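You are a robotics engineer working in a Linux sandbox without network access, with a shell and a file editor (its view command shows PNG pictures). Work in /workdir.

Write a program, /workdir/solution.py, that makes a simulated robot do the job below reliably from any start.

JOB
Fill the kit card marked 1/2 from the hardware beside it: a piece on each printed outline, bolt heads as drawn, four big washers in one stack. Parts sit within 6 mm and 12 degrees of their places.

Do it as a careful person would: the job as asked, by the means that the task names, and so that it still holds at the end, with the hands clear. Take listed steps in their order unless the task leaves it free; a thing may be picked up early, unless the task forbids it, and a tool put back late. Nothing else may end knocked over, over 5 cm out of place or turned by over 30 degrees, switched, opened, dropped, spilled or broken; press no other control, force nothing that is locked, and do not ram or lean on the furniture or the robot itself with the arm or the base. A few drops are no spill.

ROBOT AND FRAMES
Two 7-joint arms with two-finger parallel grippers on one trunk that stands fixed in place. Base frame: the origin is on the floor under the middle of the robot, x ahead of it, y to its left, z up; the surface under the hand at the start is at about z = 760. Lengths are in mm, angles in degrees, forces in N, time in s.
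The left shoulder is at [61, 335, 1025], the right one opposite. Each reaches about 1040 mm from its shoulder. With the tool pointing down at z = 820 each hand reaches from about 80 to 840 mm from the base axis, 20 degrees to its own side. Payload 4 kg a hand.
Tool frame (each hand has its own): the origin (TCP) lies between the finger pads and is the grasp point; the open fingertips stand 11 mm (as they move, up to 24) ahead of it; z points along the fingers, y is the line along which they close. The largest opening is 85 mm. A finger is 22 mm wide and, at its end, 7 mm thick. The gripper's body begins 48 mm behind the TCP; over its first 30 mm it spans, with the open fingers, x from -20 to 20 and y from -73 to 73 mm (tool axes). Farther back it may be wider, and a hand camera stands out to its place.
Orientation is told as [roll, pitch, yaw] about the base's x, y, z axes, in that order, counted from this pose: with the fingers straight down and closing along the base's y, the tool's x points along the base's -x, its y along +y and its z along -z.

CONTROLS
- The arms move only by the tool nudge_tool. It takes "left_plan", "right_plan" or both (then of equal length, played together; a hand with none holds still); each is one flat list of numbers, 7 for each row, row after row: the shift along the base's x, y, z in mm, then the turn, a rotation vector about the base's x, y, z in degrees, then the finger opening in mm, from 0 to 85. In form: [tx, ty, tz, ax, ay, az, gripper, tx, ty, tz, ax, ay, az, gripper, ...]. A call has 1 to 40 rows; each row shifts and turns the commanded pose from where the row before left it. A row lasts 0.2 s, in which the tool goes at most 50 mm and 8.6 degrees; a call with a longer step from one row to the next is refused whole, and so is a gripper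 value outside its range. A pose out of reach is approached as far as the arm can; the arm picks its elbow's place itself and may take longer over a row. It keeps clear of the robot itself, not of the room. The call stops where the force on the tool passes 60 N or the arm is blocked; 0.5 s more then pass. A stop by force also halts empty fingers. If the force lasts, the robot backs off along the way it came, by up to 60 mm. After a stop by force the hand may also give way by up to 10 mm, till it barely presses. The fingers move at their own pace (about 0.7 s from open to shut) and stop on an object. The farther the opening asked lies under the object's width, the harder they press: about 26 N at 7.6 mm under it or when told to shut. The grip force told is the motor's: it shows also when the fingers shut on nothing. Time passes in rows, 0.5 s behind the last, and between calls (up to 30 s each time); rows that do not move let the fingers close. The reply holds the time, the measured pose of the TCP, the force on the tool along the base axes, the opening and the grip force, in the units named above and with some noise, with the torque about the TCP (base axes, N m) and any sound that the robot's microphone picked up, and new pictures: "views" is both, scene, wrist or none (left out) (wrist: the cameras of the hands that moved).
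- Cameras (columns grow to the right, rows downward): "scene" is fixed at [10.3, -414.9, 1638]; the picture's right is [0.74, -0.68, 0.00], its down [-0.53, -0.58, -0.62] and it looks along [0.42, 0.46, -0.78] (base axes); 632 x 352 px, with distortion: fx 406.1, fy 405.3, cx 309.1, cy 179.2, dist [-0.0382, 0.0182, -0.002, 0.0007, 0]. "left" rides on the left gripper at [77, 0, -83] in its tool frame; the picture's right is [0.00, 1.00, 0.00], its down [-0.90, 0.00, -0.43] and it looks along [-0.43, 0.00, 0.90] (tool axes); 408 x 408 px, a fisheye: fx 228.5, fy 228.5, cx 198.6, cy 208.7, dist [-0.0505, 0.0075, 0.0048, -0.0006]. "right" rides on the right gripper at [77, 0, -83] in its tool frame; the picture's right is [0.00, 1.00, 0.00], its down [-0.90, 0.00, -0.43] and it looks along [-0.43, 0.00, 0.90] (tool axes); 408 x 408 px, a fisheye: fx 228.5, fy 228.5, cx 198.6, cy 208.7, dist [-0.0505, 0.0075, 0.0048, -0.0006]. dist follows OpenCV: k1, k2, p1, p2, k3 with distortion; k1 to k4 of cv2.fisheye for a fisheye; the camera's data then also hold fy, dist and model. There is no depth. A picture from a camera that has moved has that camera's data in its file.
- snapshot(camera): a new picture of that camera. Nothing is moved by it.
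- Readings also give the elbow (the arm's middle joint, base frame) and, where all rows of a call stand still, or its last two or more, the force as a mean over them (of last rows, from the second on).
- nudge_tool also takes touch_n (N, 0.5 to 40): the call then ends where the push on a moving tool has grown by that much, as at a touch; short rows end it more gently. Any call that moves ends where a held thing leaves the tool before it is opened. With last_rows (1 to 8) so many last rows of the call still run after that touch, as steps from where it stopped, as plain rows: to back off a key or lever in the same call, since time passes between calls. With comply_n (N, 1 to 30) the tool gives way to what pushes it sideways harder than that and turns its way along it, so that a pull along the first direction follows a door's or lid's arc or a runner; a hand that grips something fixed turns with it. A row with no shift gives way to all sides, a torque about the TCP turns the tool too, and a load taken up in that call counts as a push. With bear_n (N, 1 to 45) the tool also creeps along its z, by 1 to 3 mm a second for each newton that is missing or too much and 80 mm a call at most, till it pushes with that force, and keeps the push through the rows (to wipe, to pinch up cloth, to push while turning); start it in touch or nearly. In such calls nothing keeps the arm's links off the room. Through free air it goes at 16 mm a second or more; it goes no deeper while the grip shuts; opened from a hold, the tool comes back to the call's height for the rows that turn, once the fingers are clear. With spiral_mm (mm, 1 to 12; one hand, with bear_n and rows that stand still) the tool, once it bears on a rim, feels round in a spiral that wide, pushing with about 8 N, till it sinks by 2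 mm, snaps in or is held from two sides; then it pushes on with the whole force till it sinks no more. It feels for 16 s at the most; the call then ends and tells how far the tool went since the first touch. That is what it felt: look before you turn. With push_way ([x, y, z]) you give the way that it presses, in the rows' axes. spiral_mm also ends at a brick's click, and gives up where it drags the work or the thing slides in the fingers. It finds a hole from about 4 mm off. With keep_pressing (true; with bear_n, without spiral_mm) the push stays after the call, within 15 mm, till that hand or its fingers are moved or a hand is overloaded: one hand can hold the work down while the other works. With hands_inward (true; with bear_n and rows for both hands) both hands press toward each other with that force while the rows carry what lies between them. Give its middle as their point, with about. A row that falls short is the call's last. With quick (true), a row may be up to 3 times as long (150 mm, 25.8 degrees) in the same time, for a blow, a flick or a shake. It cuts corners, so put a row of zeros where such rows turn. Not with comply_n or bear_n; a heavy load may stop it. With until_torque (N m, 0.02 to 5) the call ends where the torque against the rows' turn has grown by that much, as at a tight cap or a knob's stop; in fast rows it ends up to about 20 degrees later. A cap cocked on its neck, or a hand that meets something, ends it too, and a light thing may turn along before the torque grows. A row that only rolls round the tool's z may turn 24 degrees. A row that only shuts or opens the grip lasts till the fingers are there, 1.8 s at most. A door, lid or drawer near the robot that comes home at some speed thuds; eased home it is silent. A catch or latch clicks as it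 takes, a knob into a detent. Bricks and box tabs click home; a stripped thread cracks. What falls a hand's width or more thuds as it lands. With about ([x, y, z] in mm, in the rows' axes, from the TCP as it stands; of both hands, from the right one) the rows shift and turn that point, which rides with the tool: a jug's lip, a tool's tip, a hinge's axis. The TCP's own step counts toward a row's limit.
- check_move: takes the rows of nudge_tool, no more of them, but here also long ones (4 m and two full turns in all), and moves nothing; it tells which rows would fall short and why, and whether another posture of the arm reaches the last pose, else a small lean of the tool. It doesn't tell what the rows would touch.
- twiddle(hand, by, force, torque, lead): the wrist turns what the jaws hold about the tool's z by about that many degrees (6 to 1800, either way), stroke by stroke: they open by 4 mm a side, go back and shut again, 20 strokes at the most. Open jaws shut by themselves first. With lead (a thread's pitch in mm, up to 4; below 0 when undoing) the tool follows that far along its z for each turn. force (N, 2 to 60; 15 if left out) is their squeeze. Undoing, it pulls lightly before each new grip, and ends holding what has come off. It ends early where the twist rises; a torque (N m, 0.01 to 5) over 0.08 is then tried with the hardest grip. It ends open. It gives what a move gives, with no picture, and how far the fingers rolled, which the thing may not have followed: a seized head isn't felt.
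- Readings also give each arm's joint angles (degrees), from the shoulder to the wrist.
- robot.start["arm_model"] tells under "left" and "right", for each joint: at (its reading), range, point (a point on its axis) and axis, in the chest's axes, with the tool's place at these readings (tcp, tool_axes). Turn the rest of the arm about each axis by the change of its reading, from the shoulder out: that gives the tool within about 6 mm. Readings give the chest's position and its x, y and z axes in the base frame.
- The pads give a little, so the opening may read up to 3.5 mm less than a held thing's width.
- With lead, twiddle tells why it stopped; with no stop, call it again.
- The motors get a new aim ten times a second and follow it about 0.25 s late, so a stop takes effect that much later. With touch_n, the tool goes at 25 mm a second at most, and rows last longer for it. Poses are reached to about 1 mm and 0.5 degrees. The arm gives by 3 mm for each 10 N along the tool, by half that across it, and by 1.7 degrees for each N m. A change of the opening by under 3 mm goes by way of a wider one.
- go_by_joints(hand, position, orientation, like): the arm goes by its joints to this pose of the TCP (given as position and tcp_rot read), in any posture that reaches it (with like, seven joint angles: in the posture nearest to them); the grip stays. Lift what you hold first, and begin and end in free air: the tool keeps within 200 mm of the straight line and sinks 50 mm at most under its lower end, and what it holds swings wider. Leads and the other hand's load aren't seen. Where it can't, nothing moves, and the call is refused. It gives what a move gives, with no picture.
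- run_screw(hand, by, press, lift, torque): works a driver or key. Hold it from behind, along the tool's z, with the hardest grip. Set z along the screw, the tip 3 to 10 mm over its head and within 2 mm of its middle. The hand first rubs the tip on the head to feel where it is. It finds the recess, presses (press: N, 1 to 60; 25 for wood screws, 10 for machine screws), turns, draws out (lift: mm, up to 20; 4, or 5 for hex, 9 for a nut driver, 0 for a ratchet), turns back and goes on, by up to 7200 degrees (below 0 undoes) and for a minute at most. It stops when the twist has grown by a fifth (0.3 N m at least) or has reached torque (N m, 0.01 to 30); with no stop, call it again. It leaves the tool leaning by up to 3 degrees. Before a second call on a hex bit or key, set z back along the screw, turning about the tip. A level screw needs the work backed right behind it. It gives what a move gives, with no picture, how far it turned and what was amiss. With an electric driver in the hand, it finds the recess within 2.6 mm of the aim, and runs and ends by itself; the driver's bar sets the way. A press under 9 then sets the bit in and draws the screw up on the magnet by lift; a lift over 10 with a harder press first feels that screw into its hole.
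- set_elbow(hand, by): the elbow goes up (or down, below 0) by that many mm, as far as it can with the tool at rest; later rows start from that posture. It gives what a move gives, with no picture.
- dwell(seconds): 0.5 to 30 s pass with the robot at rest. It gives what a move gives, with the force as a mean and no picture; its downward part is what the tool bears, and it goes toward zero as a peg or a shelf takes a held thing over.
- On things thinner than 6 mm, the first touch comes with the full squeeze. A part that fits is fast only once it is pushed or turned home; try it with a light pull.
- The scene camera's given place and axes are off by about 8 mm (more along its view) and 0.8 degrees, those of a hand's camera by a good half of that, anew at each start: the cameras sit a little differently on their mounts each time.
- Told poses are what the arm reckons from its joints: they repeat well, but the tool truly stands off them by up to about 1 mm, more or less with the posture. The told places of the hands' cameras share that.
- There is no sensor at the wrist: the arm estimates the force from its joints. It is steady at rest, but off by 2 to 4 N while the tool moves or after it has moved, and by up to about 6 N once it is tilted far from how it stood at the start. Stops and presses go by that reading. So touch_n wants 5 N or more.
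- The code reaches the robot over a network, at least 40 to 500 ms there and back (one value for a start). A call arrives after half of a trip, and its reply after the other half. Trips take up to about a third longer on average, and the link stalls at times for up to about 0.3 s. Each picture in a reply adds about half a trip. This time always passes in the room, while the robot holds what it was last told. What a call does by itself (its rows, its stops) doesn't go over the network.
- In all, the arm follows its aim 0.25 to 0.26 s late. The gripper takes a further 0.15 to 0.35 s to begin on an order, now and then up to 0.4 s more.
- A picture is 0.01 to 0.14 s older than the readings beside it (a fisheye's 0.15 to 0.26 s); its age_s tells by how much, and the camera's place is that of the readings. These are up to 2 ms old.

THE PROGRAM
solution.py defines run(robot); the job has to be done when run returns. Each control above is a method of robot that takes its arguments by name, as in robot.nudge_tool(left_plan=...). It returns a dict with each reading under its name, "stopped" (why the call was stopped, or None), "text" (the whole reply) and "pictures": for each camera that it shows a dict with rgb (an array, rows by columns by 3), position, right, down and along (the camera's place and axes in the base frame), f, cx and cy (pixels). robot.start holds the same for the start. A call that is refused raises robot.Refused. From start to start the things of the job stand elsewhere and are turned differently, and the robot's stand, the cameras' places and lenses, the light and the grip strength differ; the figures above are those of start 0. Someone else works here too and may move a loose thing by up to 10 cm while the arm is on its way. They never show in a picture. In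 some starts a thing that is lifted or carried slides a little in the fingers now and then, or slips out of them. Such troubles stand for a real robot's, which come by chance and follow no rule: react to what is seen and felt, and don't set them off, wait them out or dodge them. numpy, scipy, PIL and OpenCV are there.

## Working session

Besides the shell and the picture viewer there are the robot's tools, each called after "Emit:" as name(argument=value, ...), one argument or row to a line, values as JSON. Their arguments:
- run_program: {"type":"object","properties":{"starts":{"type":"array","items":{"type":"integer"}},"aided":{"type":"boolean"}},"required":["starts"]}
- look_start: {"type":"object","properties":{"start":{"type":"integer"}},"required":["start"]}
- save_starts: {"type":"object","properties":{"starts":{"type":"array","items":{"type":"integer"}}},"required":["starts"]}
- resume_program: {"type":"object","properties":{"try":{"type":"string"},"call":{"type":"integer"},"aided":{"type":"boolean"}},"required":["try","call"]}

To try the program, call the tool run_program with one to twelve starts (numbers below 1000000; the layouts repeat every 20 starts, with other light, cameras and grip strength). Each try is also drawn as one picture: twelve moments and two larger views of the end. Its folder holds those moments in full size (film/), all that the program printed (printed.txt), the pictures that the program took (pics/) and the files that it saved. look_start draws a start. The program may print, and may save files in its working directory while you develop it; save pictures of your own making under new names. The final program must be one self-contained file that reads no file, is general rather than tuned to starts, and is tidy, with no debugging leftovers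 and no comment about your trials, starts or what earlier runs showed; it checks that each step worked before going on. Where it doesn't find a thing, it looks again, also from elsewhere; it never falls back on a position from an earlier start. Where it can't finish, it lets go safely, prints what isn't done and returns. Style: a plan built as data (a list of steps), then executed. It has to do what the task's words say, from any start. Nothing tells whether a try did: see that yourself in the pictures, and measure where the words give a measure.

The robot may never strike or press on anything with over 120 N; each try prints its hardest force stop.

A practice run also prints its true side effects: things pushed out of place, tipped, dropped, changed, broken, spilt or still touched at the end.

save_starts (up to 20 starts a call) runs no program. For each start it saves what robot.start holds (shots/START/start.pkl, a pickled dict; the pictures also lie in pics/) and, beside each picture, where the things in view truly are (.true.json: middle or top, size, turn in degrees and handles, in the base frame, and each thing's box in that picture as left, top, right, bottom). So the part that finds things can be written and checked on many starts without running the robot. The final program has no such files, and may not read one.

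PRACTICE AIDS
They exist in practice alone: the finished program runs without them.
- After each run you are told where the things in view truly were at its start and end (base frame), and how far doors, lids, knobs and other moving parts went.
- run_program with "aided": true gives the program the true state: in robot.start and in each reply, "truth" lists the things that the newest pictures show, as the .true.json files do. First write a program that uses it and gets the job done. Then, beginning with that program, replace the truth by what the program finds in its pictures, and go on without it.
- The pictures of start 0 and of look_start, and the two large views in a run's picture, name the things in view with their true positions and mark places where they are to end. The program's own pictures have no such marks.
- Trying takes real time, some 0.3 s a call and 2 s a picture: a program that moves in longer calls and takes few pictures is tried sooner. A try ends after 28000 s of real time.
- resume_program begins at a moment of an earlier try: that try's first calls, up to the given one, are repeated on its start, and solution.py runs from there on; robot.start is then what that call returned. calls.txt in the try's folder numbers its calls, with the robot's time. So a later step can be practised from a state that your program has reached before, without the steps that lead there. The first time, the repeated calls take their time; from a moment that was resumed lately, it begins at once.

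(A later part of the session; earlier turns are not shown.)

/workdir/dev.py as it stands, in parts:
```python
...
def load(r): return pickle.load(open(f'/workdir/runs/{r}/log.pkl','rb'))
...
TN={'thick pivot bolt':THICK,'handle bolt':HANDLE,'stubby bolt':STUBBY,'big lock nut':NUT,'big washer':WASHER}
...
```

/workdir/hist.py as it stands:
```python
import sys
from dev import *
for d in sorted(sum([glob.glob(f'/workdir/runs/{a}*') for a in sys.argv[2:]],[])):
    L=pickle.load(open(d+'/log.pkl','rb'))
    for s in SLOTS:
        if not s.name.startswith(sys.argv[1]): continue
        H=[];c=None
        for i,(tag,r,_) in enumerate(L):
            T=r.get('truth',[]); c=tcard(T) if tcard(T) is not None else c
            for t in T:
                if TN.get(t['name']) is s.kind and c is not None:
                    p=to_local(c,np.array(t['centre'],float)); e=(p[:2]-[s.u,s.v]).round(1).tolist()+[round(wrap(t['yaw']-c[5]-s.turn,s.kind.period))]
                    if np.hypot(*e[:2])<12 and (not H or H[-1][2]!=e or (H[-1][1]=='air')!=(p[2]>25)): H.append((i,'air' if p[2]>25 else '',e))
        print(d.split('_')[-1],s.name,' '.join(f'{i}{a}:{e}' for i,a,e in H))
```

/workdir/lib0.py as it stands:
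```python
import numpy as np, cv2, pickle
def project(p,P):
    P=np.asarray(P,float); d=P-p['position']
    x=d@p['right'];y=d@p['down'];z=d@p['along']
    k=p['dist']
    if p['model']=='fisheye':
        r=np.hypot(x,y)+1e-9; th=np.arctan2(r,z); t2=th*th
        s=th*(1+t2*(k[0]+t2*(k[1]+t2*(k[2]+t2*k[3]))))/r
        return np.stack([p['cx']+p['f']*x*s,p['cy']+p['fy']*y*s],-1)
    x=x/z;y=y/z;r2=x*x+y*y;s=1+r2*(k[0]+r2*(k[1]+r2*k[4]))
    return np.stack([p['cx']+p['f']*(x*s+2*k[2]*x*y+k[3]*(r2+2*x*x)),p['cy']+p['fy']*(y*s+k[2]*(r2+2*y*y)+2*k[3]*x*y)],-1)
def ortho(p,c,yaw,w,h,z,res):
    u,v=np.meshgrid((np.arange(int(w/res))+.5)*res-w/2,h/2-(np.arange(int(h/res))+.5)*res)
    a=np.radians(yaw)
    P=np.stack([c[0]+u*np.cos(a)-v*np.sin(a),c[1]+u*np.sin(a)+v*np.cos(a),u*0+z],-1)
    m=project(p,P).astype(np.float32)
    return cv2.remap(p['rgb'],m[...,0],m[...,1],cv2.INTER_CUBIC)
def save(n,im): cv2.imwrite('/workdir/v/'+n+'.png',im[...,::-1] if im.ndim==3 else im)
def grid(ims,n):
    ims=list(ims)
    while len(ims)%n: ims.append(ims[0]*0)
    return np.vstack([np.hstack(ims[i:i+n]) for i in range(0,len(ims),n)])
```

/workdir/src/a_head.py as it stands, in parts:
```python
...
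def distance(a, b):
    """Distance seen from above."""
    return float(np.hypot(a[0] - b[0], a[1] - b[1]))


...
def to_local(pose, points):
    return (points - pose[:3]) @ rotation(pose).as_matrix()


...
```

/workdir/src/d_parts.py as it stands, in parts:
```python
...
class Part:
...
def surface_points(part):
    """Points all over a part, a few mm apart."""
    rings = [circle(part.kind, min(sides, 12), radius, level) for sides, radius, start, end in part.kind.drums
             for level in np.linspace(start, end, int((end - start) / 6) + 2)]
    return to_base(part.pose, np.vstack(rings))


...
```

```bash
cd /workdir && grep -v "fit_card\|plan_grasp" runs/012_start18/out.txt | cut -c1-150 | awk '{print}' | grep -v "rise\|transfer l\|transfer r" | sed -e 's/J \[[^]]*\]//' -e 's/F \[[^]]*\]//' | sed -n 25,175p
```

```text
14 transfer/look_down_on/look l 62.8 [314.6, 93.5, 859.6] [0.1, 0.1, -164.7]   w 85.0  PIC
     confirm_part thick bolt[366.4, 108.0, 770.0, 15.6]:3.03 0.2s
16 improve/transfer/lower l 68.1 [360.9, 106.9, 785.7] [0.0, -0.1, -164.4]   w 31.8  
17 improve/transfer/set_fingers l 69.6 [360.8, 106.8, 786.0] [0.0, -0.1, -164.4]   w 16.1  
19 improve/transfer/look l 75.5 [456.4, -9.7, 825.5] [-0.1, 0.0, 98.1]   w 16.1  PIC
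20 improve/transfer/lower l 78.7 [457.2, -9.8, 788.6] [-0.1, 0.0, 98.1]   w 16.1  
21 transfer/let_go/set_fingers l 80.1 [457.4, -9.8, 788.8] [-0.1, 0.0, 98.1]   w 23.1  
23 improve/look_down_on/look l 83.4 [449.6, 38.1, 860.0] [-0.1, 0.0, 98.1]   w 85.0  PIC
     confirm_part thick bolt[458.2, -14.0, 773.0, 277.6]:2.18 0.1s
     confirm_part None 0.1s
24 transfer/look_down_on/look l 87.6 [325.6, 188.4, 859.8] [0.1, 0.3, 178.0]   w 85.0  PIC
     confirm_part thick bolt[380.1, 186.0, 770.0, 358.0]:2.77 0.1s
26 improve/transfer/lower l 92.4 [374.2, 186.5, 785.3] [0.0, 0.0, 178.0]   w 32.5  
27 improve/transfer/set_fingers l 93.9 [374.3, 186.2, 785.6] [0.1, 0.0, 177.9]   w 15.7  
29 improve/transfer/look l 99.4 [421.8, -14.7, 826.1] [0.0, 0.1, 98.4]   w 15.7  PIC
30 improve/transfer/lower l 102.7 [422.0, -15.5, 788.2] [0.0, 0.0, 98.4]   w 15.7  
31 transfer/let_go/set_fingers l 104.0 [422.1, -15.6, 788.4] [0.0, 0.0, 98.4]   w 23.1  
33 improve/look_down_on/look l 107.3 [415.5, 33.5, 859.7] [-0.1, 0.0, 98.4]   w 85.0  PIC
     confirm_part thick bolt[458.6, -14.0, 773.0, 277.9]:2.27 0.1s
     confirm_part thick bolt[423.5, -20.0, 773.0, 278.4]:2.52 0.1s
34 transfer/look_down_on/look l 111.0 [428.6, 346.7, 859.6] [0.2, 0.0, 96.7]   w 85.0  PIC
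     confirm_part handle bolt[435.1, 292.2, 767.5, 96.8]:2.65 0.1s
36 improve/transfer/lower l 115.9 [436.3, 287.6, 785.2] [-0.2, 0.2, 96.7]   w 28.0  
37 improve/transfer/set_fingers l 117.4 [436.2, 287.5, 785.4] [-0.4, -0.2, 96.7]   w 11.9  
39 improve/transfer/look l 125.5 [382.8, 4.4, 825.8] [0.0, -0.1, -81.8]   w 11.9  PIC
40 improve/transfer/lower l 128.7 [383.5, 3.9, 788.0] [0.0, -0.1, -81.8]   w 11.9  
41 transfer/let_go/set_fingers l 130.1 [383.5, 4.0, 788.0] [0.0, -0.1, -81.8]   w 18.9  
43 improve/look_down_on/look l 133.4 [391.4, -53.3, 860.1] [0.1, -0.2, -81.7]   w 85.0  PIC
     confirm_part handle bolt[383.9, 0.6, 770.5, 278.0]:2.58 0.1s
44 inspect/look_from/look l 137.6 [348.3, 20.4, 885.2] [0.0, 0.0, -179.7]   w 85.0  PIC
45 inspect/look_from/look l 139.7 [383.4, -48.7, 874.9] [0.0, 0.0, 179.8]   w 85.0  PIC
46 inspect/look_from/look l 141.8 [348.6, -119.0, 885.0] [0.1, 0.0, 179.8]   w 85.0  PIC
47 inspect/look_from/look l 143.9 [308.7, -48.8, 895.0] [0.1, 0.0, 179.8]   w 85.0  PIC
     confirm_part thick bolt[458.0, -14.3, 773.0, 277.9]:2.41 0.5s
     confirm_part thick bolt[422.8, -20.2, 773.0, 278.5]:2.48 0.4s
     confirm_part handle bolt[384.2, 0.4, 770.5, 278.2]:2.31 0.3s
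     confirm_part None 0.1s
     confirm_part None 0.2s
     confirm_part None 0.2s
     confirm_part None 0.1s
     confirm_part None 0.2s
     confirm_part None 0.1s
     detect_parts (stubby bolt[309.6, -230.9, 767.8, 341.8]:3.03, stubby bolt[388.9, -220.0, 767.8, 357.2]:3.09) 0.8s
     detect_parts (stubby bolt[359.2, -280.2, 767.8, 358.1]:2.98, washer[495.2, -222.5, 781.5, 0.0]:3.02, stubby bolt[388.5, -220.7, 767.8, -1.4]:2.99
     detect_parts (stubby bolt[325.5, -364.1, 767.8, 22.1]:3.00, washer[494.8, -321.8, 781.5, 0.0]:2.97, lock nut[304.6, -305.0, 768.0, -6.0]:2.74, wa
     detect_parts (lock nut[304.6, -304.7, 768.0, 10.0]:2.55, stubby bolt[360.2, -279.4, 767.8, 355.4]:3.10, stubby bolt[309.7, -230.8, 767.8, 340.8]:
     confirm_part stubby bolt[310.1, -230.7, 767.8, 338.1]:2.57 0.0s
     confirm_part stubby bolt[388.9, -220.4, 767.8, 357.2]:3.07 0.1s
     confirm_part stubby bolt[359.9, -279.7, 767.8, 355.4]:2.94 0.0s
     confirm_part washer[494.9, -222.9, 781.5, 0.0]:3.06 0.0s
     confirm_part stubby bolt[388.9, -220.4, 767.8, -2.8]:3.07 0.1s
     confirm_part stubby bolt[325.5, -364.1, 767.8, 22.1]:3.00 0.0s
     confirm_part washer[494.8, -321.8, 781.5, 0.0]:2.97 0.0s
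     confirm_part lock nut[304.6, -305.0, 768.0, -6.0]:2.74 0.1s
     confirm_part washer[494.7, -272.5, 781.5, 0.0]:3.08 0.0s
     confirm_part stubby bolt[359.8, -279.7, 767.8, -4.6]:2.94 0.0s
     confirm_part washer[494.8, -222.8, 781.5, 0.0]:3.06 0.0s
     confirm_part stubby bolt[389.0, -220.4, 767.8, -2.3]:3.07 0.1s
     confirm_part lock nut[304.6, -304.7, 768.0, 10.0]:2.55 0.1s
     confirm_part stubby bolt[359.8, -279.8, 767.8, 355.4]:2.94 0.0s
     confirm_part stubby bolt[310.2, -230.8, 767.8, 338.5]:2.57 0.0s
     confirm_part stubby bolt[388.8, -220.4, 767.8, -2.8]:3.07 0.1s
     stray_washer None 3.0s
48 park l 155.3 [308.5, -48.5, 1030.0] [-0.2, 0.0, 179.9]   w 85.0  
49 park/untwist l 158.5 [369.9, 251.6, 1030.1] [-0.1, 0.2, -179.8]   w 85.0  
50 calibrate/look_from/look r 162.1 [369.5, -48.9, 910.2] [0.2, 0.2, 180.0]   w 85.0  PIC
51 calibrate/look_from/look r 165.9 [386.5, -36.7, 855.0] [0.2, 0.3, 99.8]   w 85.0  PIC
52 calibrate/look_from/look r 169.8 [355.7, -123.0, 880.0] [-0.1, -0.1, 179.8]   w 85.0  PIC
53 calibrate/look_from/look r 173.6 [386.7, -67.0, 854.7] [0.0, 0.0, -100.0]   w 85.0  PIC
54 calibrate/look_from/look r 177.4 [359.5, 23.7, 929.9] [-0.1, -0.2, -179.6]   w 85.0  PIC
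     calibrate_mount ([-0.8, -1.3, -3.1, -0.2, -0.5, -0.0], [398.3, -49.2, 763.0, 0.0, 0.0, 278.1], 0.40) 0.2s
55 survey/look_from/look r 181.1 [387.8, -250.0, 930.2] [-0.1, -0.1, 179.9]   w 85.0  PIC
56 survey/look_from/look r 183.5 [387.7, -409.4, 929.9] [0.3, 0.1, 180.0]   w 85.0  PIC
57 survey/look_from/look r 188.4 [284.1, -334.4, 929.8] [0.2, -0.1, -60.0]   w 85.0  PIC
     detect_parts (lock nut[361.4, -467.4, 768.0, 4.0]:2.75, washer[494.5, -373.7, 781.5, 0.0]:3.60, washer[494.5, -323.9, 781.5, 0.0]:3.60, lock nut[
     detect_parts (lock nut[362.0, -466.5, 768.0, -26.0]:2.76, washer[494.8, -373.9, 781.5, 0.0]:3.30, stubby bolt[324.6, -364.2, 767.8, 18.7]:2.78, w
     detect_parts (lock nut[360.4, -466.5, 768.0, 0.0]:2.85, stubby bolt[325.1, -364.1, 767.8, 19.3]:2.77, washer[493.0, -324.0, 781.5, 0.0]:3.07, loc
     confirm_part lock nut[361.9, -466.5, 768.0, -26.0]:2.76 0.1s
     confirm_part washer[494.6, -373.8, 781.5, 0.0]:3.45 0.0s
     confirm_part washer[494.6, -324.2, 781.5, 0.0]:3.27 0.0s
     confirm_part lock nut[303.0, -304.7, 768.0, 36.0]:2.81 0.1s
     confirm_part washer[494.6, -274.4, 781.5, 0.0]:2.98 0.0s
     confirm_part stubby bolt[358.6, -280.0, 767.8, -5.6]:2.87 0.1s
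     confirm_part stubby bolt[308.9, -230.6, 767.8, 337.6]:2.72 0.1s
     confirm_part washer[494.6, -224.5, 781.5, 0.0]:2.76 0.0s
     confirm_part stubby bolt[388.0, -220.7, 767.8, -3.2]:2.78 0.1s
     confirm_part lock nut[362.0, -466.5, 768.0, -26.0]:2.76 0.1s
     confirm_part washer[494.7, -373.9, 781.5, 0.0]:3.45 0.0s
     confirm_part stubby bolt[324.8, -364.3, 767.8, 19.2]:2.78 0.1s
     confirm_part washer[494.6, -324.2, 781.5, 0.0]:3.26 0.0s
     confirm_part stubby bolt[358.5, -280.0, 767.8, -5.6]:2.87 0.1s
     confirm_part washer[494.7, -274.4, 781.5, 0.0]:2.98 0.0s
     confirm_part stubby bolt[308.9, -230.6, 767.8, 337.9]:2.72 0.1s
     confirm_part stubby bolt[387.9, -220.7, 767.8, -2.8]:2.78 0.1s
     confirm_part washer[494.6, -224.6, 781.5, 0.0]:2.76 0.0s
     confirm_part lock nut[362.0, -466.5, 768.0, -26.0]:2.76 0.1s
     confirm_part stubby bolt[324.9, -364.2, 767.8, 18.8]:2.78 0.1s
     confirm_part washer[494.7, -324.3, 781.5, 0.0]:3.26 0.0s
     confirm_part lock nut[303.0, -304.7, 768.0, -24.0]:2.81 0.1s
     confirm_part washer[494.6, -274.4, 781.5, 0.0]:2.98 0.0s
     confirm_part stubby bolt[358.5, -280.0, 767.8, -5.6]:2.87 0.1s
     confirm_part stubby bolt[308.8, -230.6, 767.8, 337.9]:2.72 0.1s
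     confirm_part washer[494.7, -224.6, 781.5, 0.0]:2.76 0.0s
     confirm_part stubby bolt[387.9, -220.8, 767.8, -3.2]:2.78 0.1s
58 transfer/look_down_on/look r 200.4 [334.0, -217.8, 859.9] [-0.1, 0.1, 177.0]   w 85.0  PIC
     confirm_part stubby bolt[387.8, -221.2, 767.8, -3.2]:2.88 0.0s
60 improve/transfer/lower r 205.5 [389.9, -221.8, 785.0] [-0.1, -0.1, 176.7]   w 28.0  
61 improve/transfer/set_fingers r 207.0 [390.0, -221.8, 785.0] [-0.1, 0.0, 176.7]   w 11.9  
63 improve/transfer/look r 212.2 [333.7, 35.4, 826.4] [0.1, -0.1, -171.9]   w 11.9  PIC
64 improve/transfer/lower r 215.5 [333.7, 35.4, 787.9] [0.1, -0.1, -171.8]   w 11.9  
65 transfer/let_go/set_fingers r 216.8 [333.8, 35.4, 787.9] [0.1, -0.1, -171.9]   w 18.5  
67 improve/look_down_on/look r 220.1 [277.6, 27.4, 860.3] [-0.1, 0.1, -171.9]   w 85.0  PIC
     confirm_part stubby bolt[332.7, 35.4, 770.8, 368.5]:2.56 0.0s
     confirm_part None 0.0s
     confirm_part None 0.0s
     confirm_part None 0.0s
68 transfer/look_down_on/look r 223.3 [258.4, -209.4, 860.0] [0.1, -0.1, 157.5]   w 85.0  PIC
     confirm_part stubby bolt[308.3, -230.6, 767.8, 337.6]:2.58 0.0s
70 improve/transfer/lower r 228.6 [310.3, -231.7, 785.4] [-0.2, 0.4, 157.7]   w 28.3  
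71 improve/transfer/set_fingers r 229.9 [310.3, -231.7, 785.4] [-0.2, 0.4, 157.7]   w 11.9  
73 improve/transfer/look r 234.6 [337.5, 5.5, 826.0] [0.1, -0.1, -172.3]   w 11.9  PIC
74 improve/transfer/lower r 237.8 [337.4, 4.9, 788.2] [0.1, -0.1, -172.3]   w 11.9  
75 transfer/let_go/set_fingers r 239.2 [337.4, 4.9, 788.2] [0.1, -0.1, -171.9]   w 18.5  
77 improve/look_down_on/look r 242.5 [281.0, -1.2, 859.2] [0.0, 0.0, -171.9]   w 85.0  PIC
     confirm_part stubby bolt[332.4, 34.9, 770.8, 367.6]:2.46 0.1s
     confirm_part stubby bolt[336.0, 5.1, 770.8, 368.5]:2.62 0.1s
     confirm_part None 0.0s
     confirm_part None 0.0s
78 transfer/look_down_on/look r 246.2 [303.3, -274.7, 860.2] [0.1, -0.3, 174.4]   w 85.0  PIC
     confirm_part stubby bolt[358.9, -280.3, 767.8, -5.6]:2.74 0.0s
80 improve/transfer/lower r 251.7 [361.0, -280.1, 785.0] [-0.2, 0.2, 174.5]   w 28.0  
81 improve/transfer/set_fingers r 253.0 [360.7, -280.6, 784.8] [0.1, 0.0, 174.4]   w 11.9  
83 improve/transfer/look r 258.2 [341.3, -23.5, 826.3] [-0.2, -0.2, -172.1]   w 11.9  PIC
84 improve/transfer/lower r 261.4 [341.6, -23.4, 788.3] [-0.2, -0.2, -172.1]   w 11.9  
85 transfer/let_go/set_fingers r 262.8 [341.6, -23.4, 788.4] [-0.2, -0.2, -172.1]   w 18.5  
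87 improve/look_down_on/look r 266.0 [285.1, -30.3, 860.1] [0.0, 0.2, -171.7]   w 85.0  PIC
     confirm_part stubby bolt[332.7, 35.2, 770.8, 366.2]:2.28 0.1s
     confirm_part stubby bolt[336.7, 7.6, 770.8, 365.3]:2.42 0.1s
     confirm_part stubby bolt[339.2, -22.7, 770.8, 368.5]:2.55 0.0s
     confirm_part None 0.0s
88 transfer/look_down_on/look r 270.2 [494.5, -280.1, 859.7] [0.0, -0.1, -90.1]   w 85.0  PIC
     confirm_part washer[494.7, -224.0, 781.5, 90.0]:3.23 0.0s
90 improve/transfer/lower r 274.4 [494.5, -223.8, 800.9] [0.0, -0.1, -90.1]   w 46.5  
91 improve/transfer/set_fingers r 276.2 [494.6, -223.8, 801.2] [0.0, -0.1, -90.1]   w 30.4  
93 improve/transfer/look r 280.3 [408.5, -135.9, 825.9] [0.0, 0.4, -81.6]   w 30.4  PIC
94 improve/transfer/lower r 283.8 [408.3, -135.9, 787.1] [0.2, -0.3, -82.1]   w 30.4  
95 transfer/let_go/set_fingers r 285.1 [408.2, -136.0, 787.1] [0.3, -0.1, -82.0]   w 37.4  
97 fill/improve/count_stack r 288.3 [407.8, -135.6, 815.7] [-0.2, 0.1, -82.0]   w 0.0  
98 improve/count_stack/lower r 291.9 [408.3, -135.5, 789.3] [-0.2, 0.1, -82.0]   w 0.0 stopped in ro
100 transfer/look_down_on/look r 296.2 [494.3, -329.3, 860.0] [0.1, -0.2, -89.8]   w 84.7  PIC
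     confirm_part washer[494.8, -274.0, 781.5, 90.0]:3.31 0.0s
```

```bash
cd /workdir && python hist.py stubby 012_start18; grep -v "fit_card" runs/012_start18/out.txt | sed -e 's/J \[[^]]*\]//' -e 's/F \[[^]]*\]//' | awk '/^160 /,/^224 /' | grep -v "rise\|detect_parts\|None\|set_fingers\|lock nut\|thick\|handle" | cut -c1-150
```

```text
start18 stubby bolt 1 63air:[0.6, 0.3, 0] 64:[0.6, 0.3, 0] 206:[-10.4, 0.9, -10] 217:[-11.4, 1.0, -10] 218air:[-11.4, 1.0, -10] 219air:[-1.3, 0.6, 0] 220:[-1.3, 0.6, 0] 221:[-1.2, 1.6, 0]
start18 stubby bolt 2 73air:[1.9, 0.1, 0] 74:[1.9, 0.1, 0] 85:[-1.1, 0.5, -2] 186:[-3.1, 0.8, -2] 187:[-4.0, 1.0, -1] 207:[-5.0, 1.1, -2] 208air:[-5.0, 1.1, -2] 209air:[-0.1, 0.4, 0] 210:[-0.1, 0.4, 0]
start18 stubby bolt 3 83air:[1.2, 0.2, 0] 84:[2.2, 0.0, 0] 85:[1.2, 0.2, 0] 157:[-3.9, -0.1, -4] 187:[-3.9, -0.1, -3] 188air:[-4.0, -1.1, -3] 189air:[0.3, 1.3, 0] 190:[0.1, -0.7, 0] 211:[1.2, 0.2, 0]
start18 stubby bolt 4 155air:[1.6, 1.1, 0] 156:[1.6, 1.1, 0]
160 transfer/look_down_on/look r 429.9 [268.4, -337.4, 860.0] [-0.1, -0.2, -144.0]   w 85.0  PIC
     plan_grasp ([303.5, -305.2, 785.2, 0.0, 0.0, 220.0], [342.9, -100.6, 788.4, 0.0, 0.0, 218.1], 40) 0.0s
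161 fill/improve/transfer r 432.1 [304.5, -304.4, 825.5] [-0.2, 0.0, -140.2]   w 39.5  
162 improve/transfer/lower r 435.1 [303.0, -304.5, 784.9] [0.2, 0.1, -139.7]   w 39.5  
165 improve/transfer/look r 441.3 [342.4, -101.2, 826.0] [0.0, 0.0, -142.0]   w 24.1  PIC
166 improve/transfer/lower r 444.5 [343.0, -101.1, 787.6] [0.0, 0.0, -142.0]   w 24.1  
169 improve/look_down_on/look r 449.4 [299.5, -134.4, 860.7] [0.0, 0.2, -142.0]   w 85.0  PIC
     plan_grasp ([362.0, -466.5, 785.2, 0.0, 0.0, 274.0], [348.8, -142.2, 788.4, 0.0, 0.0, 278.1], 40) 0.0s
170 transfer/look_down_on/look r 453.4 [365.2, -522.2, 860.0] [-0.1, 0.0, -85.9]   w 85.0  PIC
     plan_grasp ([361.4, -466.8, 785.2, 0.0, 0.0, 290.0], [348.8, -142.2, 788.4, 0.0, 0.0, 278.1], 40) 0.0s
171 fill/improve/transfer r 455.6 [361.5, -466.5, 826.0] [-0.2, -0.1, -70.2]   w 40.2  
172 improve/transfer/lower r 458.6 [361.4, -466.5, 785.7] [-0.2, -0.1, -69.8]   w 40.2  
175 improve/transfer/look r 465.3 [348.4, -142.5, 825.6] [0.3, 0.0, -81.7]   w 24.1  PIC
176 improve/transfer/lower r 468.6 [348.6, -142.5, 788.5] [0.3, 0.0, -82.2]   w 24.1  
179 improve/look_down_on/look r 473.4 [356.5, -196.6, 860.0] [0.4, 0.0, -82.2]   w 85.0  PIC
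180 inspect/look_from/look r 477.7 [348.2, -118.6, 884.9] [-0.2, -0.1, -179.8]   w 85.0  PIC
181 inspect/look_from/look r 479.8 [383.2, -49.0, 875.1] [-0.2, -0.1, -179.8]   w 85.0  PIC
182 inspect/look_from/look r 481.9 [348.0, 20.9, 885.0] [-0.2, 0.0, -179.8]   w 85.0  PIC
183 inspect/look_from/look r 484.1 [307.6, -48.8, 895.3] [0.0, -0.1, 179.7]   w 85.0  PIC
     confirm_part stubby bolt[331.6, 34.9, 770.8, 367.2]:2.44 0.1s
     confirm_part stubby bolt[335.6, 7.5, 770.8, 365.3]:2.47 0.2s
     confirm_part stubby bolt[338.3, -17.7, 770.8, 363.9]:2.44 0.2s
     confirm_part stubby bolt[345.0, -51.4, 770.8, 368.1]:2.48 0.2s
     plan_grasp ([340.3, -17.6, 788.2, 0.0, 0.0, 183.9], [341.8, -22.0, 788.4, 0.0, 0.0, 188.1], 21) 0.4s
184 transfer/look_down_on/look r 489.0 [283.4, -21.2, 860.0] [0.1, 0.2, -176.3]   w 85.0  PIC
     confirm_part stubby bolt[338.5, -17.9, 770.8, 364.4]:2.56 0.0s
     plan_grasp ([340.5, -17.7, 788.2, 0.0, 0.0, 184.4], [341.8, -22.0, 788.4, 0.0, 0.0, 188.1], 21) 0.5s
185 fill/improve/transfer r 491.7 [340.7, -18.3, 825.7] [0.2, 0.1, -175.7]   w 20.6  
186 improve/transfer/lower r 494.4 [340.1, -18.1, 787.6] [0.2, 0.1, -175.7]   w 20.6  
189 improve/transfer/look r 499.2 [342.6, -21.5, 826.4] [-0.5, 0.0, -172.0]   w 11.9  PIC
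190 improve/transfer/lower r 502.4 [341.3, -22.1, 788.2] [0.0, -0.2, -172.0]   w 11.9  
193 improve/look_down_on/look r 507.1 [284.9, -30.0, 859.2] [-0.1, -0.2, -172.0]   w 84.7  PIC
     confirm_part stubby bolt[332.9, 35.2, 770.8, 365.8]:2.30 0.1s
     confirm_part stubby bolt[336.4, 11.6, 770.8, 364.9]:2.50 0.1s
     confirm_part stubby bolt[338.8, -22.1, 770.8, 368.1]:2.77 0.1s
     confirm_part stubby bolt[345.4, -51.2, 770.8, 368.1]:2.43 0.0s
194 park r 509.2 [284.5, -30.0, 1030.1] [-0.1, 0.0, -171.9]   w 84.7  
195 park/untwist r 512.6 [370.3, -349.6, 1030.3] [0.0, 0.2, -179.9]   w 84.7  
196 inspect/look_from/look l 515.8 [347.9, 20.3, 884.8] [-0.2, 0.2, -179.9]   w 85.0  PIC
197 inspect/look_from/look l 517.9 [383.6, -49.4, 875.0] [-0.1, 0.0, 179.8]   w 85.0  PIC
198 inspect/look_from/look l 520.0 [349.1, -118.9, 885.2] [-0.1, 0.0, 179.8]   w 85.0  PIC
199 inspect/look_from/look l 522.1 [309.2, -48.4, 895.1] [0.0, 0.0, 179.8]   w 85.0  PIC
     confirm_part stubby bolt[332.4, 35.6, 770.8, 367.3]:2.37 0.1s
     confirm_part stubby bolt[336.5, 11.8, 770.8, 366.3]:2.34 0.1s
     confirm_part stubby bolt[340.2, -21.6, 770.8, 367.3]:2.31 0.1s
     confirm_part stubby bolt[345.9, -51.0, 770.8, 368.2]:2.48 0.1s
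200 survey/look_from/look l 527.7 [408.3, 221.1, 910.1] [0.2, -0.1, -179.8]   w 85.0  PIC
201 survey/look_from/look l 530.2 [409.0, 391.4, 929.7] [0.2, -0.1, -179.8]   w 85.0  PIC
202 survey/look_from/look l 535.1 [293.7, 391.5, 910.6] [-0.3, -0.2, 50.1]   w 85.0  PIC
203 survey/look_from/look l 537.9 [293.5, 181.3, 910.3] [-0.1, 0.1, 49.9]   w 85.0  PIC
     plan_grasp ([338.5, 12.0, 788.2, 0.0, 0.0, 6.3], [338.2, 7.4, 788.4, 0.0, 0.0, 8.2], 21) 0.5s
204 transfer/look_down_on/look l 541.7 [391.0, 17.5, 859.6] [0.0, 0.3, 6.4]   w 85.0  PIC
     confirm_part stubby bolt[335.9, 12.1, 770.8, 366.3]:2.76 0.0s
     plan_grasp ([337.9, 12.3, 788.2, 0.0, 0.0, 6.3], [338.2, 7.4, 788.4, 0.0, 0.0, 8.2], 21) 0.4s
205 fill/improve/transfer l 543.9 [337.9, 12.6, 826.0] [-0.1, -0.2, 6.5]   w 21.3  
206 improve/transfer/lower l 546.6 [337.8, 12.9, 788.7] [-0.1, -0.1, 6.4]   w 21.3  
209 improve/transfer/look l 551.2 [338.5, 7.6, 825.2] [0.2, 0.3, 8.2]   w 11.9  PIC
210 improve/transfer/lower l 554.5 [338.3, 7.4, 788.7] [0.0, -0.1, 8.2]   w 11.9  
213 improve/look_down_on/look l 559.6 [390.5, 14.4, 859.5] [-0.1, -0.1, 8.1]   w 84.7  PIC
     confirm_part stubby bolt[331.4, 46.4, 770.8, 358.9]:2.48 0.1s
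     confirm_part stubby bolt[336.1, 7.4, 770.8, 367.7]:2.85 0.1s
     confirm_part stubby bolt[339.8, -22.1, 770.8, 369.1]:2.75 0.1s
     confirm_part stubby bolt[344.8, -50.6, 770.8, 369.1]:2.76 0.1s
     plan_grasp ([333.4, 46.3, 788.2, 0.0, 0.0, -1.1], [333.7, 37.4, 788.4, 0.0, 0.0, 8.2], 28) 0.2s
214 transfer/look_down_on/look l 562.1 [386.0, 45.8, 859.9] [-0.1, 0.0, -1.0]   w 84.7  PIC
     confirm_part stubby bolt[331.1, 47.0, 770.8, 358.0]:2.41 0.0s
     plan_grasp ([333.1, 46.9, 788.2, 0.0, 0.0, -2.0], [333.7, 37.4, 788.4, 0.0, 0.0, 8.2], 28) 0.2s
215 fill/improve/transfer l 564.5 [333.5, 47.2, 826.3] [0.0, 0.0, -1.8]   w 28.0  
216 improve/transfer/lower l 567.2 [332.8, 46.9, 788.9] [0.1, 0.0, -1.9]   w 28.0  
219 improve/transfer/look l 572.1 [333.8, 37.7, 825.7] [0.1, 0.1, 8.1]   w 11.9  PIC
220 improve/transfer/lower l 575.4 [333.7, 37.2, 789.2] [0.1, 0.1, 8.1]   w 11.9  
223 improve/look_down_on/look l 580.0 [387.0, 44.5, 860.1] [0.1, 0.1, 8.0]   w 85.0  PIC
     confirm_part stubby bolt[332.4, 36.9, 770.8, 367.7]:2.50 0.1s
     confirm_part stubby bolt[336.2, 8.3, 770.8, 369.1]:2.68 0.1s
     confirm_part stubby bolt[339.7, -21.8, 770.8, 369.1]:2.77 0.1s
     confirm_part stubby bolt[345.3, -49.9, 770.8, 368.6]:2.77 0.1s
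224 inspect/look_from/look l 586.4 [349.0, 22.0, 884.6] [0.2, -0.2, -179.8]   w 85.0  PIC
```

```bash
cd /workdir && ls runs | head -40 | tr '\n' ' '; sed -n 153,160p runs/012_start18/calls.txt | cut -c1-200; grep -n "release\|let_go\|def grip" aided1.py | head; for d in runs/00[5-9]*; do echo $d; head -c 600 $d/printed.txt; done | head -70
```

```text
002_start1 003_start0 003_start1 004_start0 005_start0 005_start1 005_start4 006_start0 007_start0 008_start0 009_start0 010_start1 010_start2 010_start3 010_start4 010_start5 010_start6 011_start1 011_start10 011_start6 011_start7 011_start8 011_start9 012_start11 012_start12 012_start13 012_start14 012_start15 012_start16 012_start17 012_start18 012_start19 153 411.6 s nudge_tool
154 413.1 s nudge_tool
155 417.2 s nudge_tool
156 420.5 s nudge_tool
157 423.0 s nudge_tool
158 424.4 s nudge_tool
159 426.3 s nudge_tool
160 429.9 s nudge_tool
runs/005_start0
runs/005_start1
runs/005_start4
runs/006_start0
s 189.2 12.0 26.1 [(30, 4), (59, 4), (87, 4)]
4 190.2 12.0 26.4 [(30, 4), (59, 4), (87, 4)]
8 191.7 12.0 8.7 [(30, 4), (59, 4), (87, 4)]
12 193.3 12.4 0.1 [(30, 4), (62, 0), (87, 4)]
16 194.8 16.3 0.0 [(30, 4), (62, 0), (87, 4)]
20 196.3 20.5 0.1 [(30, 4), (62, 0), (87, 4)]
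[4] 197.8 12.0 23.2 [(30, 4), (62, 0), (87, 4)]
[16] 199.5 15.6 0.1 [(30, 4), (62, 0), (87, 4)]
[4] 201.4 12.0 18.9 [(30, 4), (62, 0), (87, 4)]
[8, 12, 16] 203.6 15.6 0.0 [(30, 4), (62, 0), (87, 4)]
[0] 205.0 12.0 25.9 [(30, 4), (62, 0), (87, 4)]
[16] 206.7 16.3 0.0 [(30, 4), (62, 0), (87, 4)]
[0] 208.2 12.0 25.7 [(30, 4), runs/007_start0
S19 1.7 19.6 reach -35.3 -1.0
S16 1.7 15.6 reach -34.1 -1.0
S22 1.4 21.6 reach -33.6 0.0
S19x3 1.6 18.9 reach -35.7 -1.0
M19x6 2.8 18.9 reach -36.0 -1.0
M16x6 2.2 15.6 reach -35.8 0.0
S8|S16 2.9 16.1 reach -32.8 -1.0
S8|S19 3.2 19.1 reach -35.8 -1.0
S8,16 1.5 15.6 reach -35.8 -1.0
S8|S12 3.2 12.0 reach -35.4 -1.0
S8.8|S15.5 2.8 15.2 reach -31.7 0.0
runs/008_start0
    1.7 19.6 0.0 -6.0 |     2.7 19.6 0.1 -6.0 | M19 2.7 19.6 reach 22.7 -1.0
    1.6 18.9 0.1 -5.0 |     2.5 18.9 0.1 -5.0 | M19x2 2.5 18.9 reach 21.7 0.0
    1.5 12.0 6.9 0.0 | S9.5 1.5 12.0 reach 16.8 0.0
    1.5 12.0 2.8 -7.0 | S10.5 1.5 12.0 reach 24.0 -1.0
    1.5 12.0 1.1 -7.0 | S11.3 1.5 12.0 reach 23.7 -2.0
    1.5 12.0 4.2 0.0 |     3.1 15.6 0.1 -7.0 | S10|S15.5 3.1 15.6 reach 23.9 -2.0
    1.7 12.0 2.4 -6.0 |     3.1 15.6 0.1 -6.0 | S11|S15.5 3.1 15.6 reach 23.3 -1.0
    1.5 12.0 1.3 -7.0 |     2.9 17.9 0.1 -7.0 | S11|S18 2.9 17.9 reach 23.8 -1.0
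    4.6 16.8 0.2 -6.0 | ramp 4.6 16.8runs/009_start0
stubby bolt 4: the stubby bolt is no longer where it was seen; looking again
The card is filled.
calls 191 pics 71
```

```bash
cd /workdir && cat runs/008_start0/printed.txt | cut -c1-200; echo; cat runs/007_start0/printed.txt | tail -12; ls runs/008_start0 runs/007_start0
```

```text
    1.7 19.6 0.0 -6.0 |     2.7 19.6 0.1 -6.0 | M19 2.7 19.6 reach 22.7 -1.0
    1.6 18.9 0.1 -5.0 |     2.5 18.9 0.1 -5.0 | M19x2 2.5 18.9 reach 21.7 0.0
    1.5 12.0 6.9 0.0 | S9.5 1.5 12.0 reach 16.8 0.0
    1.5 12.0 2.8 -7.0 | S10.5 1.5 12.0 reach 24.0 -1.0
    1.5 12.0 1.1 -7.0 | S11.3 1.5 12.0 reach 23.7 -2.0
    1.5 12.0 4.2 0.0 |     3.1 15.6 0.1 -7.0 | S10|S15.5 3.1 15.6 reach 23.9 -2.0
    1.7 12.0 2.4 -6.0 |     3.1 15.6 0.1 -6.0 | S11|S15.5 3.1 15.6 reach 23.3 -1.0
    1.5 12.0 1.3 -7.0 |     2.9 17.9 0.1 -7.0 | S11|S18 2.9 17.9 reach 23.8 -1.0
    4.6 16.8 0.2 -6.0 | ramp 4.6 16.8 reach 23.5 -1.0
    4.5 16.8 0.0 -7.0 | rampS 4.5 16.8 reach 24.3 -2.0
twiddle 5.1 18.9 reach 19.8 -4.0
twiddle 4.8 18.9 reach 23.0 -5.0

S19 1.7 19.6 reach -35.3 -1.0
S16 1.7 15.6 reach -34.1 -1.0
S22 1.4 21.6 reach -33.6 0.0
S19x3 1.6 18.9 reach -35.7 -1.0
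M19x6 2.8 18.9 reach -36.0 -1.0
M16x6 2.2 15.6 reach -35.8 0.0
S8|S16 2.9 16.1 reach -32.8 -1.0
S8|S19 3.2 19.1 reach -35.8 -1.0
S8,16 1.5 15.6 reach -35.8 -1.0
S8|S12 3.2 12.0 reach -35.4 -1.0
S8.8|S15.5 2.8 15.2 reach -31.7 0.0
runs/007_start0:
calls.txt
film
film.png
pics
printed.txt
solution.py

runs/008_start0:
calls.txt
film
film.png
pics
printed.txt
solution.py
```

```bash
cd /workdir && cat runs/007_start0/solution.py; echo ------; cat runs/008_start0/solution.py
```

```text
import numpy as np
def run(robot):
    st={'r':robot.start,'p':np.array(robot.start['right_position']),'yaw':robot.start['right_tcp_rot'][2]%360}
    def call(rows,**k):
        st['r']=robot.nudge_tool(right_plan=[float(x) for x in np.ravel(rows)],views='none',**k); return st['r']
    def go(p,yaw,g):
        d=np.array(p)-st['p']; dy=yaw-st['yaw']; n=int(max(2,np.linalg.norm(d)/25+1,abs(dy)/8+1))
        call([[*(d/n),0,0,dy/n,g]]*n); st['p']=np.array(p,float); st['yaw']=yaw
    def gauge():
        return min([t for t in st['r']['truth'] if t['name']=='stubby bolt'],key=lambda t:t['centre'][1])
    go(st['p']+[0,0,45],st['yaw'],0); go([408,-270,832],184,0)
    st['r']=robot.snapshot(camera='right')
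    S=lambda *gs:[[0,0,0,0,0,0,g] for g in gs]
    M=lambda *gs:[[0,0,.2*(-1)**i,0,0,0,g] for i,g in enumerate(gs)]
    tests=[('S19',[S(19)]),('S16',[S(16)]),('S22',[S(22)]),('S19x3',[S(19,19,19)]),('M19x6',[M(*[19]*6)]),('M16x6',[M(*[16]*6)]),('S8|S16',[S(8),S(16)]),('S8|S19',[S(8),S(19)]),('S8,16',[S(8,16)]),('S8|S12',[S(8),S(12)]),('S8.8|S15.5',[S(8.8),S(15.5)])]
    for name,seq in tests:
        t=gauge(); a=np.radians(t['yaw']); n=np.array([-np.sin(a),np.cos(a)]); u=np.array([np.cos(a),np.sin(a)])
        xy=np.array(t['centre'][:2])+n*23+u*3
        go([*xy,st['p'][2]],180+t['yaw'],0); go([*xy,786.5],180+t['yaw'],0)
        t0=st['r']['time_s']
        for rows in seq: r=call(rows)
        q=gauge(); print(name,round(r['time_s']-t0,1),r['right_gripper_width'],'reach',round((np.array(q['centre'][:2])-r['right_position'][:2])@n-6,1),q['yaw']-t['yaw'])
        call(S(0)); go(st['p']+[0,0,5],st['yaw'],0)
------
import numpy as np
def run(robot):
    st={'r':robot.start,'p':np.array(robot.start['right_position']),'yaw':robot.start['right_tcp_rot'][2]%360}
    def call(rows,**k):
        st['r']=robot.nudge_tool(right_plan=[float(x) for x in np.ravel(rows)],views='none',**k); return st['r']
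    def go(p,yaw,g):
        d=np.array(p)-st['p']; dy=yaw-st['yaw']; n=int(max(2,np.linalg.norm(d)/25+1,abs(dy)/8+1))
        call([[*(d/n),0,0,dy/n,g]]*n); st['p']=np.array(p,float); st['yaw']=yaw
    def gauge():
        return min([t for t in st['r']['truth'] if t['name']=='stubby bolt'],key=lambda t:t['centre'][1])
    go(st['p']+[0,0,45],st['yaw'],0); go([408,-270,832],184,0)
    st['r']=robot.snapshot(camera='right')
    S=lambda *gs:[[0,0,0,0,0,0,g] for g in gs]
    M=lambda *gs:[[0,0,.2*(-1)**i,0,0,0,g] for i,g in enumerate(gs)]
    tests=[('M19',[M(19),M(19)]),('M19x2',[M(19,19),M(19)]),('S9.5',[S(9.5)]),('S10.5',[S(10.5)]),('S11.3',[S(11.3)]),('S10|S15.5',[S(10),S(15.5)]),('S11|S15.5',[S(11),S(15.5)]),('S11|S18',[S(11),S(18)]),('ramp',[M(*range(5,18))]),('rampS',[S(*range(5,18))]),('twiddle',None),('twiddle',None)]
    for name,seq in tests:
        t=gauge(); a=np.radians(t['yaw']); n=np.array([-np.sin(a),np.cos(a)]); u=np.array([np.cos(a),np.sin(a)])
        xy=np.array(t['centre'][:2])+n*23+u*3
        go([*xy,st['p'][2]],180+t['yaw'],0); go([*xy,786.5],180+t['yaw'],0)
        t0=st['r']['time_s']
        if seq is None: r=st['r']=robot.twiddle(hand='right',by=6,force=5); st['yaw']=r['right_tcp_rot'][2]%360
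        for rows in seq or []: r=call(rows); print('   ',round(r['time_s']-t0,1),r['right_gripper_width'],r['right_gripper_force'],gauge()['centre'][1]-t['centre'][1],end=' | ')
        q=gauge(); print(name,round(r['time_s']-t0,1),r['right_gripper_width'],'reach',round((np.array(q['centre'][:2])-r['right_position'][:2])@-n-6,1),q['yaw']-t['yaw'])
        call(S(0)); go(st['p']+[0,0,5],st['yaw'],0)
```

```bash
cd /workdir && cat > t_push.py <<'E'
import sys
from dev import *
for d in sorted(sum([glob.glob(f'/workdir/runs/{a}*') for a in sys.argv[1:]],[])):
    L=pickle.load(open(d+'/log.pkl','rb')); out=[]
    for i,(tag,r,_) in enumerate(L):
        if 'let_go' not in tag: continue
        p=L[i-1][1]
        h='left' if p['left_position'][2]<p['right_position'][2] else 'right'
        hand=np.r_[p[h+'_position'],p[h+'_tcp_rot']]; w=p[h+'_gripper_width']
        for t in p['truth']:
            if t['name'] not in TN: continue
            k=TN[t['name']]; q=Part(k,np.r_[t['centre'],0,k.droop,t['yaw']])
            loc=to_local(hand,surface_points(q)); m=np.abs(loc[:,0])<11.5
            if not m.any(): continue
            gap=np.abs(loc[m,1]).min()-w/2-7.5
            if not 0<gap<14: continue
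            after=min([u for u in r['truth'] if u['name']==t['name']],key=lambda u:distance(u['centre'],t['centre']))
            mv=distance(after['centre'],t['centre'])
            out.append(f"{w:.0f}{k.name[0]}:{gap:.1f}"+(f">{mv:.0f}" if mv>1.1 else ''))
    print(d.split('/')[-1],' '.join(out),'F',max(r['right_gripper_force'] for _,r,_ in L))
E
python t_push.py 009 010 011 012
```

```text
009_start0 16t:9.9 12s:9.7 12s:9.5>2 12s:10.0 F 26.5
010_start1 16t:10.0 12s:11.9 12s:10.0 12s:6.1>3 12s:6.4>5 12s:12.2 12s:10.4 F 36.7
010_start2 16t:9.6>3 12s:9.1>4 12s:10.0>2 12s:9.2>2 F 35.6
010_start3 16t:9.9>3 12s:10.1 12s:8.1 12s:10.1>2 F 22.4
010_start4 16t:10.1 12s:8.4 12s:9.6 12s:9.3 F 41.4
010_start5 16t:10.1>3 12s:8.9>2 12s:10.3 12s:10.7 F 29.2
010_start6 16t:10.6 12s:10.7 12s:8.3 12s:8.9>3 F 32.5
011_start1 16t:11.0 12s:11.5 12s:9.3 12s:10.0 F 36.5
011_start10 16t:10.4 12s:11.7 12s:8.7>3 12s:9.3 F 25.6
011_start6 16t:11.6 12s:10.8 12s:8.5 12s:9.4 F 32.4
011_start7 16t:11.9>2 12s:10.5 12s:8.4 12s:8.7>3 F 38.5
011_start8 16t:12.3 12t:13.9 12s:9.4 12s:8.3 12s:9.6 F 25.3
011_start9 16t:12.5 12s:10.5 12s:7.4 12s:8.9 F 43.7
012_start11 16t:11.7 12s:10.4 12s:9.2 12s:10.1 F 32.4
012_start12 16t:12.3 12s:11.0 12s:9.1>3 12s:7.9>4 F 45.4
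012_start13 16t:12.3 12s:13.3 12s:9.8>3 12s:11.4>2 F 44.6
012_start14 16t:12.0 12s:11.6 12s:9.8 12s:9.2 F 24.0
012_start15 16t:12.4 12t:12.8 12s:10.6 12s:10.1 12s:10.0 F 23.3
012_start16 16t:10.8>3 12s:9.7 12s:8.2>3 12s:9.5 F 44.3
012_start17 16t:10.7>3 12s:9.9 12s:10.6 12s:8.1 F 45.4
012_start18 16t:12.3 12s:11.1 12s:9.4>3 12s:10.0>5 12s:13.9 12s:10.7 12s:9.7>1 12s:10.8 F 24.3
012_start19 16t:11.5 12s:11.3 12s:9.5>3 12s:8.4>3 F 32.5
```

```bash
cd /workdir && cat > t_moved.py <<'E'
import sys
from dev import *
for d in sorted(sum([glob.glob(f'/workdir/runs/{a}*') for a in sys.argv[1:]],[])):
    L=pickle.load(open(d+'/log.pkl','rb')); out=[]; known=[]; rel=None
    for i,(tag,r,_) in enumerate(L):
        if 'left_position' not in r: continue
        h='left' if r['left_position'][2]<r['right_position'][2] else 'right'
        hand=np.r_[r[h+'_position'],r[h+'_tcp_rot']]
        held=[t for t in r['truth'] if t['name'] in TN and distance(t['centre'],hand)<15 and abs(hand[2]-t['centre'][2])<30 and r[h+'_gripper_force']>5]
        if held and 'transfer' in tag:
            t=held[0]; q=np.r_[to_local(hand,np.array(t['centre'],float)),t['tilt']]
            if rel is None: rel=q
            elif np.abs(q-rel).max()>2.5: out.append((i,'slid',t['name'],(q-rel).round().tolist())); rel=q
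        else: rel=None
    first={}
    for i,(tag,r,_) in enumerate(L[:14]):
        for t in r['truth']:
            if t['name'] in TN:
                s=first.setdefault(t['name'],[])
                if all(distance(t['centre'],c)>4 for _,c in s): s.append((i,t['centre']))
    N={'thick pivot bolt':2,'handle bolt':1,'stubby bolt':4,'big lock nut':2,'big washer':4}
    print(d.split('/')[-1],out,[(n,s) for n,s in first.items() if len(s)>N[n]])
E
python t_moved.py 009 010 011 012
```

```text
009_start0 [(69, 'slid', 'stubby bolt', [-1.0, -0.0, 0.0, -4.0]), (122, 'slid', 'big washer', [-0.0, -1.0, -6.0, -1.0]), (134, 'slid', 'big washer', [0.0, 0.0, -9.0, -1.0]), (146, 'slid', 'big washer', [1.0, 2.0, -9.0, -1.0])] []
010_start1 [] []
010_start2 [(113, 'slid', 'big washer', [1.0, 0.0, -6.0, -1.0]), (125, 'slid', 'big washer', [-0.0, 0.0, -10.0, -1.0]), (137, 'slid', 'big washer', [0.0, -1.0, -10.0, -1.0])] []
010_start3 [(113, 'slid', 'big washer', [2.0, -0.0, -7.0, -1.0]), (125, 'slid', 'big washer', [1.0, -0.0, -10.0, -1.0]), (137, 'slid', 'big washer', [-0.0, 1.0, -10.0, -1.0])] []
010_start4 [(51, 'slid', 'stubby bolt', [0.0, 1.0, -0.0, -3.0]), (113, 'slid', 'big washer', [-0.0, -0.0, -6.0, -1.0]), (125, 'slid', 'big washer', [1.0, 0.0, -9.0, 0.0]), (137, 'slid', 'big washer', [-1.0, -0.0, -10.0, -1.0])] []
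010_start5 [(113, 'slid', 'big washer', [-1.0, -1.0, -6.0, -1.0]), (125, 'slid', 'big washer', [-1.0, -0.0, -10.0, -1.0]), (137, 'slid', 'big washer', [1.0, -1.0, -10.0, -1.0])] []
010_start6 [(113, 'slid', 'big washer', [0.0, -1.0, -6.0, -1.0]), (125, 'slid', 'big washer', [-1.0, 0.0, -10.0, -1.0]), (137, 'slid', 'big washer', [0.0, 1.0, -9.0, -1.0])] []
011_start1 [(84, 'slid', 'stubby bolt', [-3.0, -2.0, -1.0, 0.0]), (106, 'slid', 'big washer', [-1.0, -1.0, -7.0, -1.0]), (118, 'slid', 'big washer', [-1.0, -1.0, -10.0, -1.0]), (130, 'slid', 'big washer', [-1.0, 0.0, -10.0, -1.0])] []
011_start10 [(116, 'slid', 'big washer', [1.0, 1.0, -7.0, -1.0]), (128, 'slid', 'big washer', [1.0, 1.0, -10.0, -1.0]), (140, 'slid', 'big washer', [0.0, -0.0, -9.0, -1.0])] []
011_start6 [(116, 'slid', 'big washer', [-0.0, 0.0, -7.0, -1.0]), (128, 'slid', 'big washer', [1.0, 1.0, -10.0, 0.0]), (140, 'slid', 'big washer', [-0.0, 1.0, -8.0, 0.0])] []
011_start7 [(116, 'slid', 'big washer', [0.0, 1.0, -6.0, -1.0]), (128, 'slid', 'big washer', [-0.0, 1.0, -9.0, -1.0]), (140, 'slid', 'big washer', [1.0, 0.0, -10.0, 0.0])] []
011_start8 [(121, 'slid', 'big washer', [-0.0, 1.0, -6.0, -1.0]), (133, 'slid', 'big washer', [1.0, 1.0, -10.0, -1.0]), (145, 'slid', 'big washer', [0.0, 0.0, -9.0, -1.0])] []
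011_start9 [(116, 'slid', 'big washer', [1.0, 1.0, -7.0, 0.0]), (128, 'slid', 'big washer', [-1.0, 0.0, -10.0, -1.0]), (140, 'slid', 'big washer', [-1.0, -0.0, -10.0, -1.0])] []
012_start11 [(116, 'slid', 'big washer', [0.0, -0.0, -6.0, -1.0]), (128, 'slid', 'big washer', [0.0, -0.0, -10.0, 0.0]), (140, 'slid', 'big washer', [-1.0, -1.0, -9.0, -1.0])] []
012_start12 [(126, 'slid', 'big washer', [0.0, 1.0, -7.0, 0.0]), (138, 'slid', 'big washer', [-1.0, 1.0, -10.0, -1.0]), (150, 'slid', 'big washer', [-1.0, 1.0, -9.0, -1.0])] []
012_start13 [(116, 'slid', 'big washer', [-1.0, 0.0, -7.0, -1.0]), (128, 'slid', 'big washer', [0.0, 1.0, -9.0, -1.0]), (140, 'slid', 'big washer', [-1.0, -1.0, -9.0, -1.0])] []
012_start14 [(93, 'slid', 'stubby bolt', [1.0, 0.0, 1.0, -4.0]), (116, 'slid', 'big washer', [-1.0, -0.0, -6.0, 0.0]), (128, 'slid', 'big washer', [-0.0, -1.0, -10.0, -1.0]), (140, 'slid', 'big washer', [1.0, 1.0, -9.0, -1.0])] []
012_start15 [(106, 'slid', 'big washer', [0.0, -1.0, -6.0, -1.0]), (118, 'slid', 'big washer', [-0.0, -0.0, -9.0, 0.0]), (130, 'slid', 'big washer', [-0.0, 0.0, -10.0, -1.0])] []
012_start16 [(116, 'slid', 'big washer', [0.0, -1.0, -6.0, -1.0]), (128, 'slid', 'big washer', [-2.0, 1.0, -8.0, 0.0]), (140, 'slid', 'big washer', [-0.0, 1.0, -9.0, 0.0])] []
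012_start17 [(116, 'slid', 'big washer', [2.0, 0.0, -7.0, -1.0]), (128, 'slid', 'big washer', [1.0, 0.0, -10.0, -1.0]), (140, 'slid', 'big washer', [-1.0, -1.0, -9.0, -1.0])] []
012_start18 [(106, 'slid', 'big washer', [1.0, 0.0, -7.0, -1.0]), (118, 'slid', 'big washer', [0.0, -1.0, -9.0, -1.0]), (130, 'slid', 'big washer', [-2.0, 0.0, -9.0, -1.0])] []
012_start19 [(83, 'slid', 'stubby bolt', [-0.0, 0.0, 0.0, -5.0]), (116, 'slid', 'big washer', [-2.0, -2.0, -6.0, -1.0]), (128, 'slid', 'big washer', [-2.0, -0.0, -9.0, -1.0]), (140, 'slid', 'big washer', [1.0, 1.0, -10.0, -1.0])] []
```

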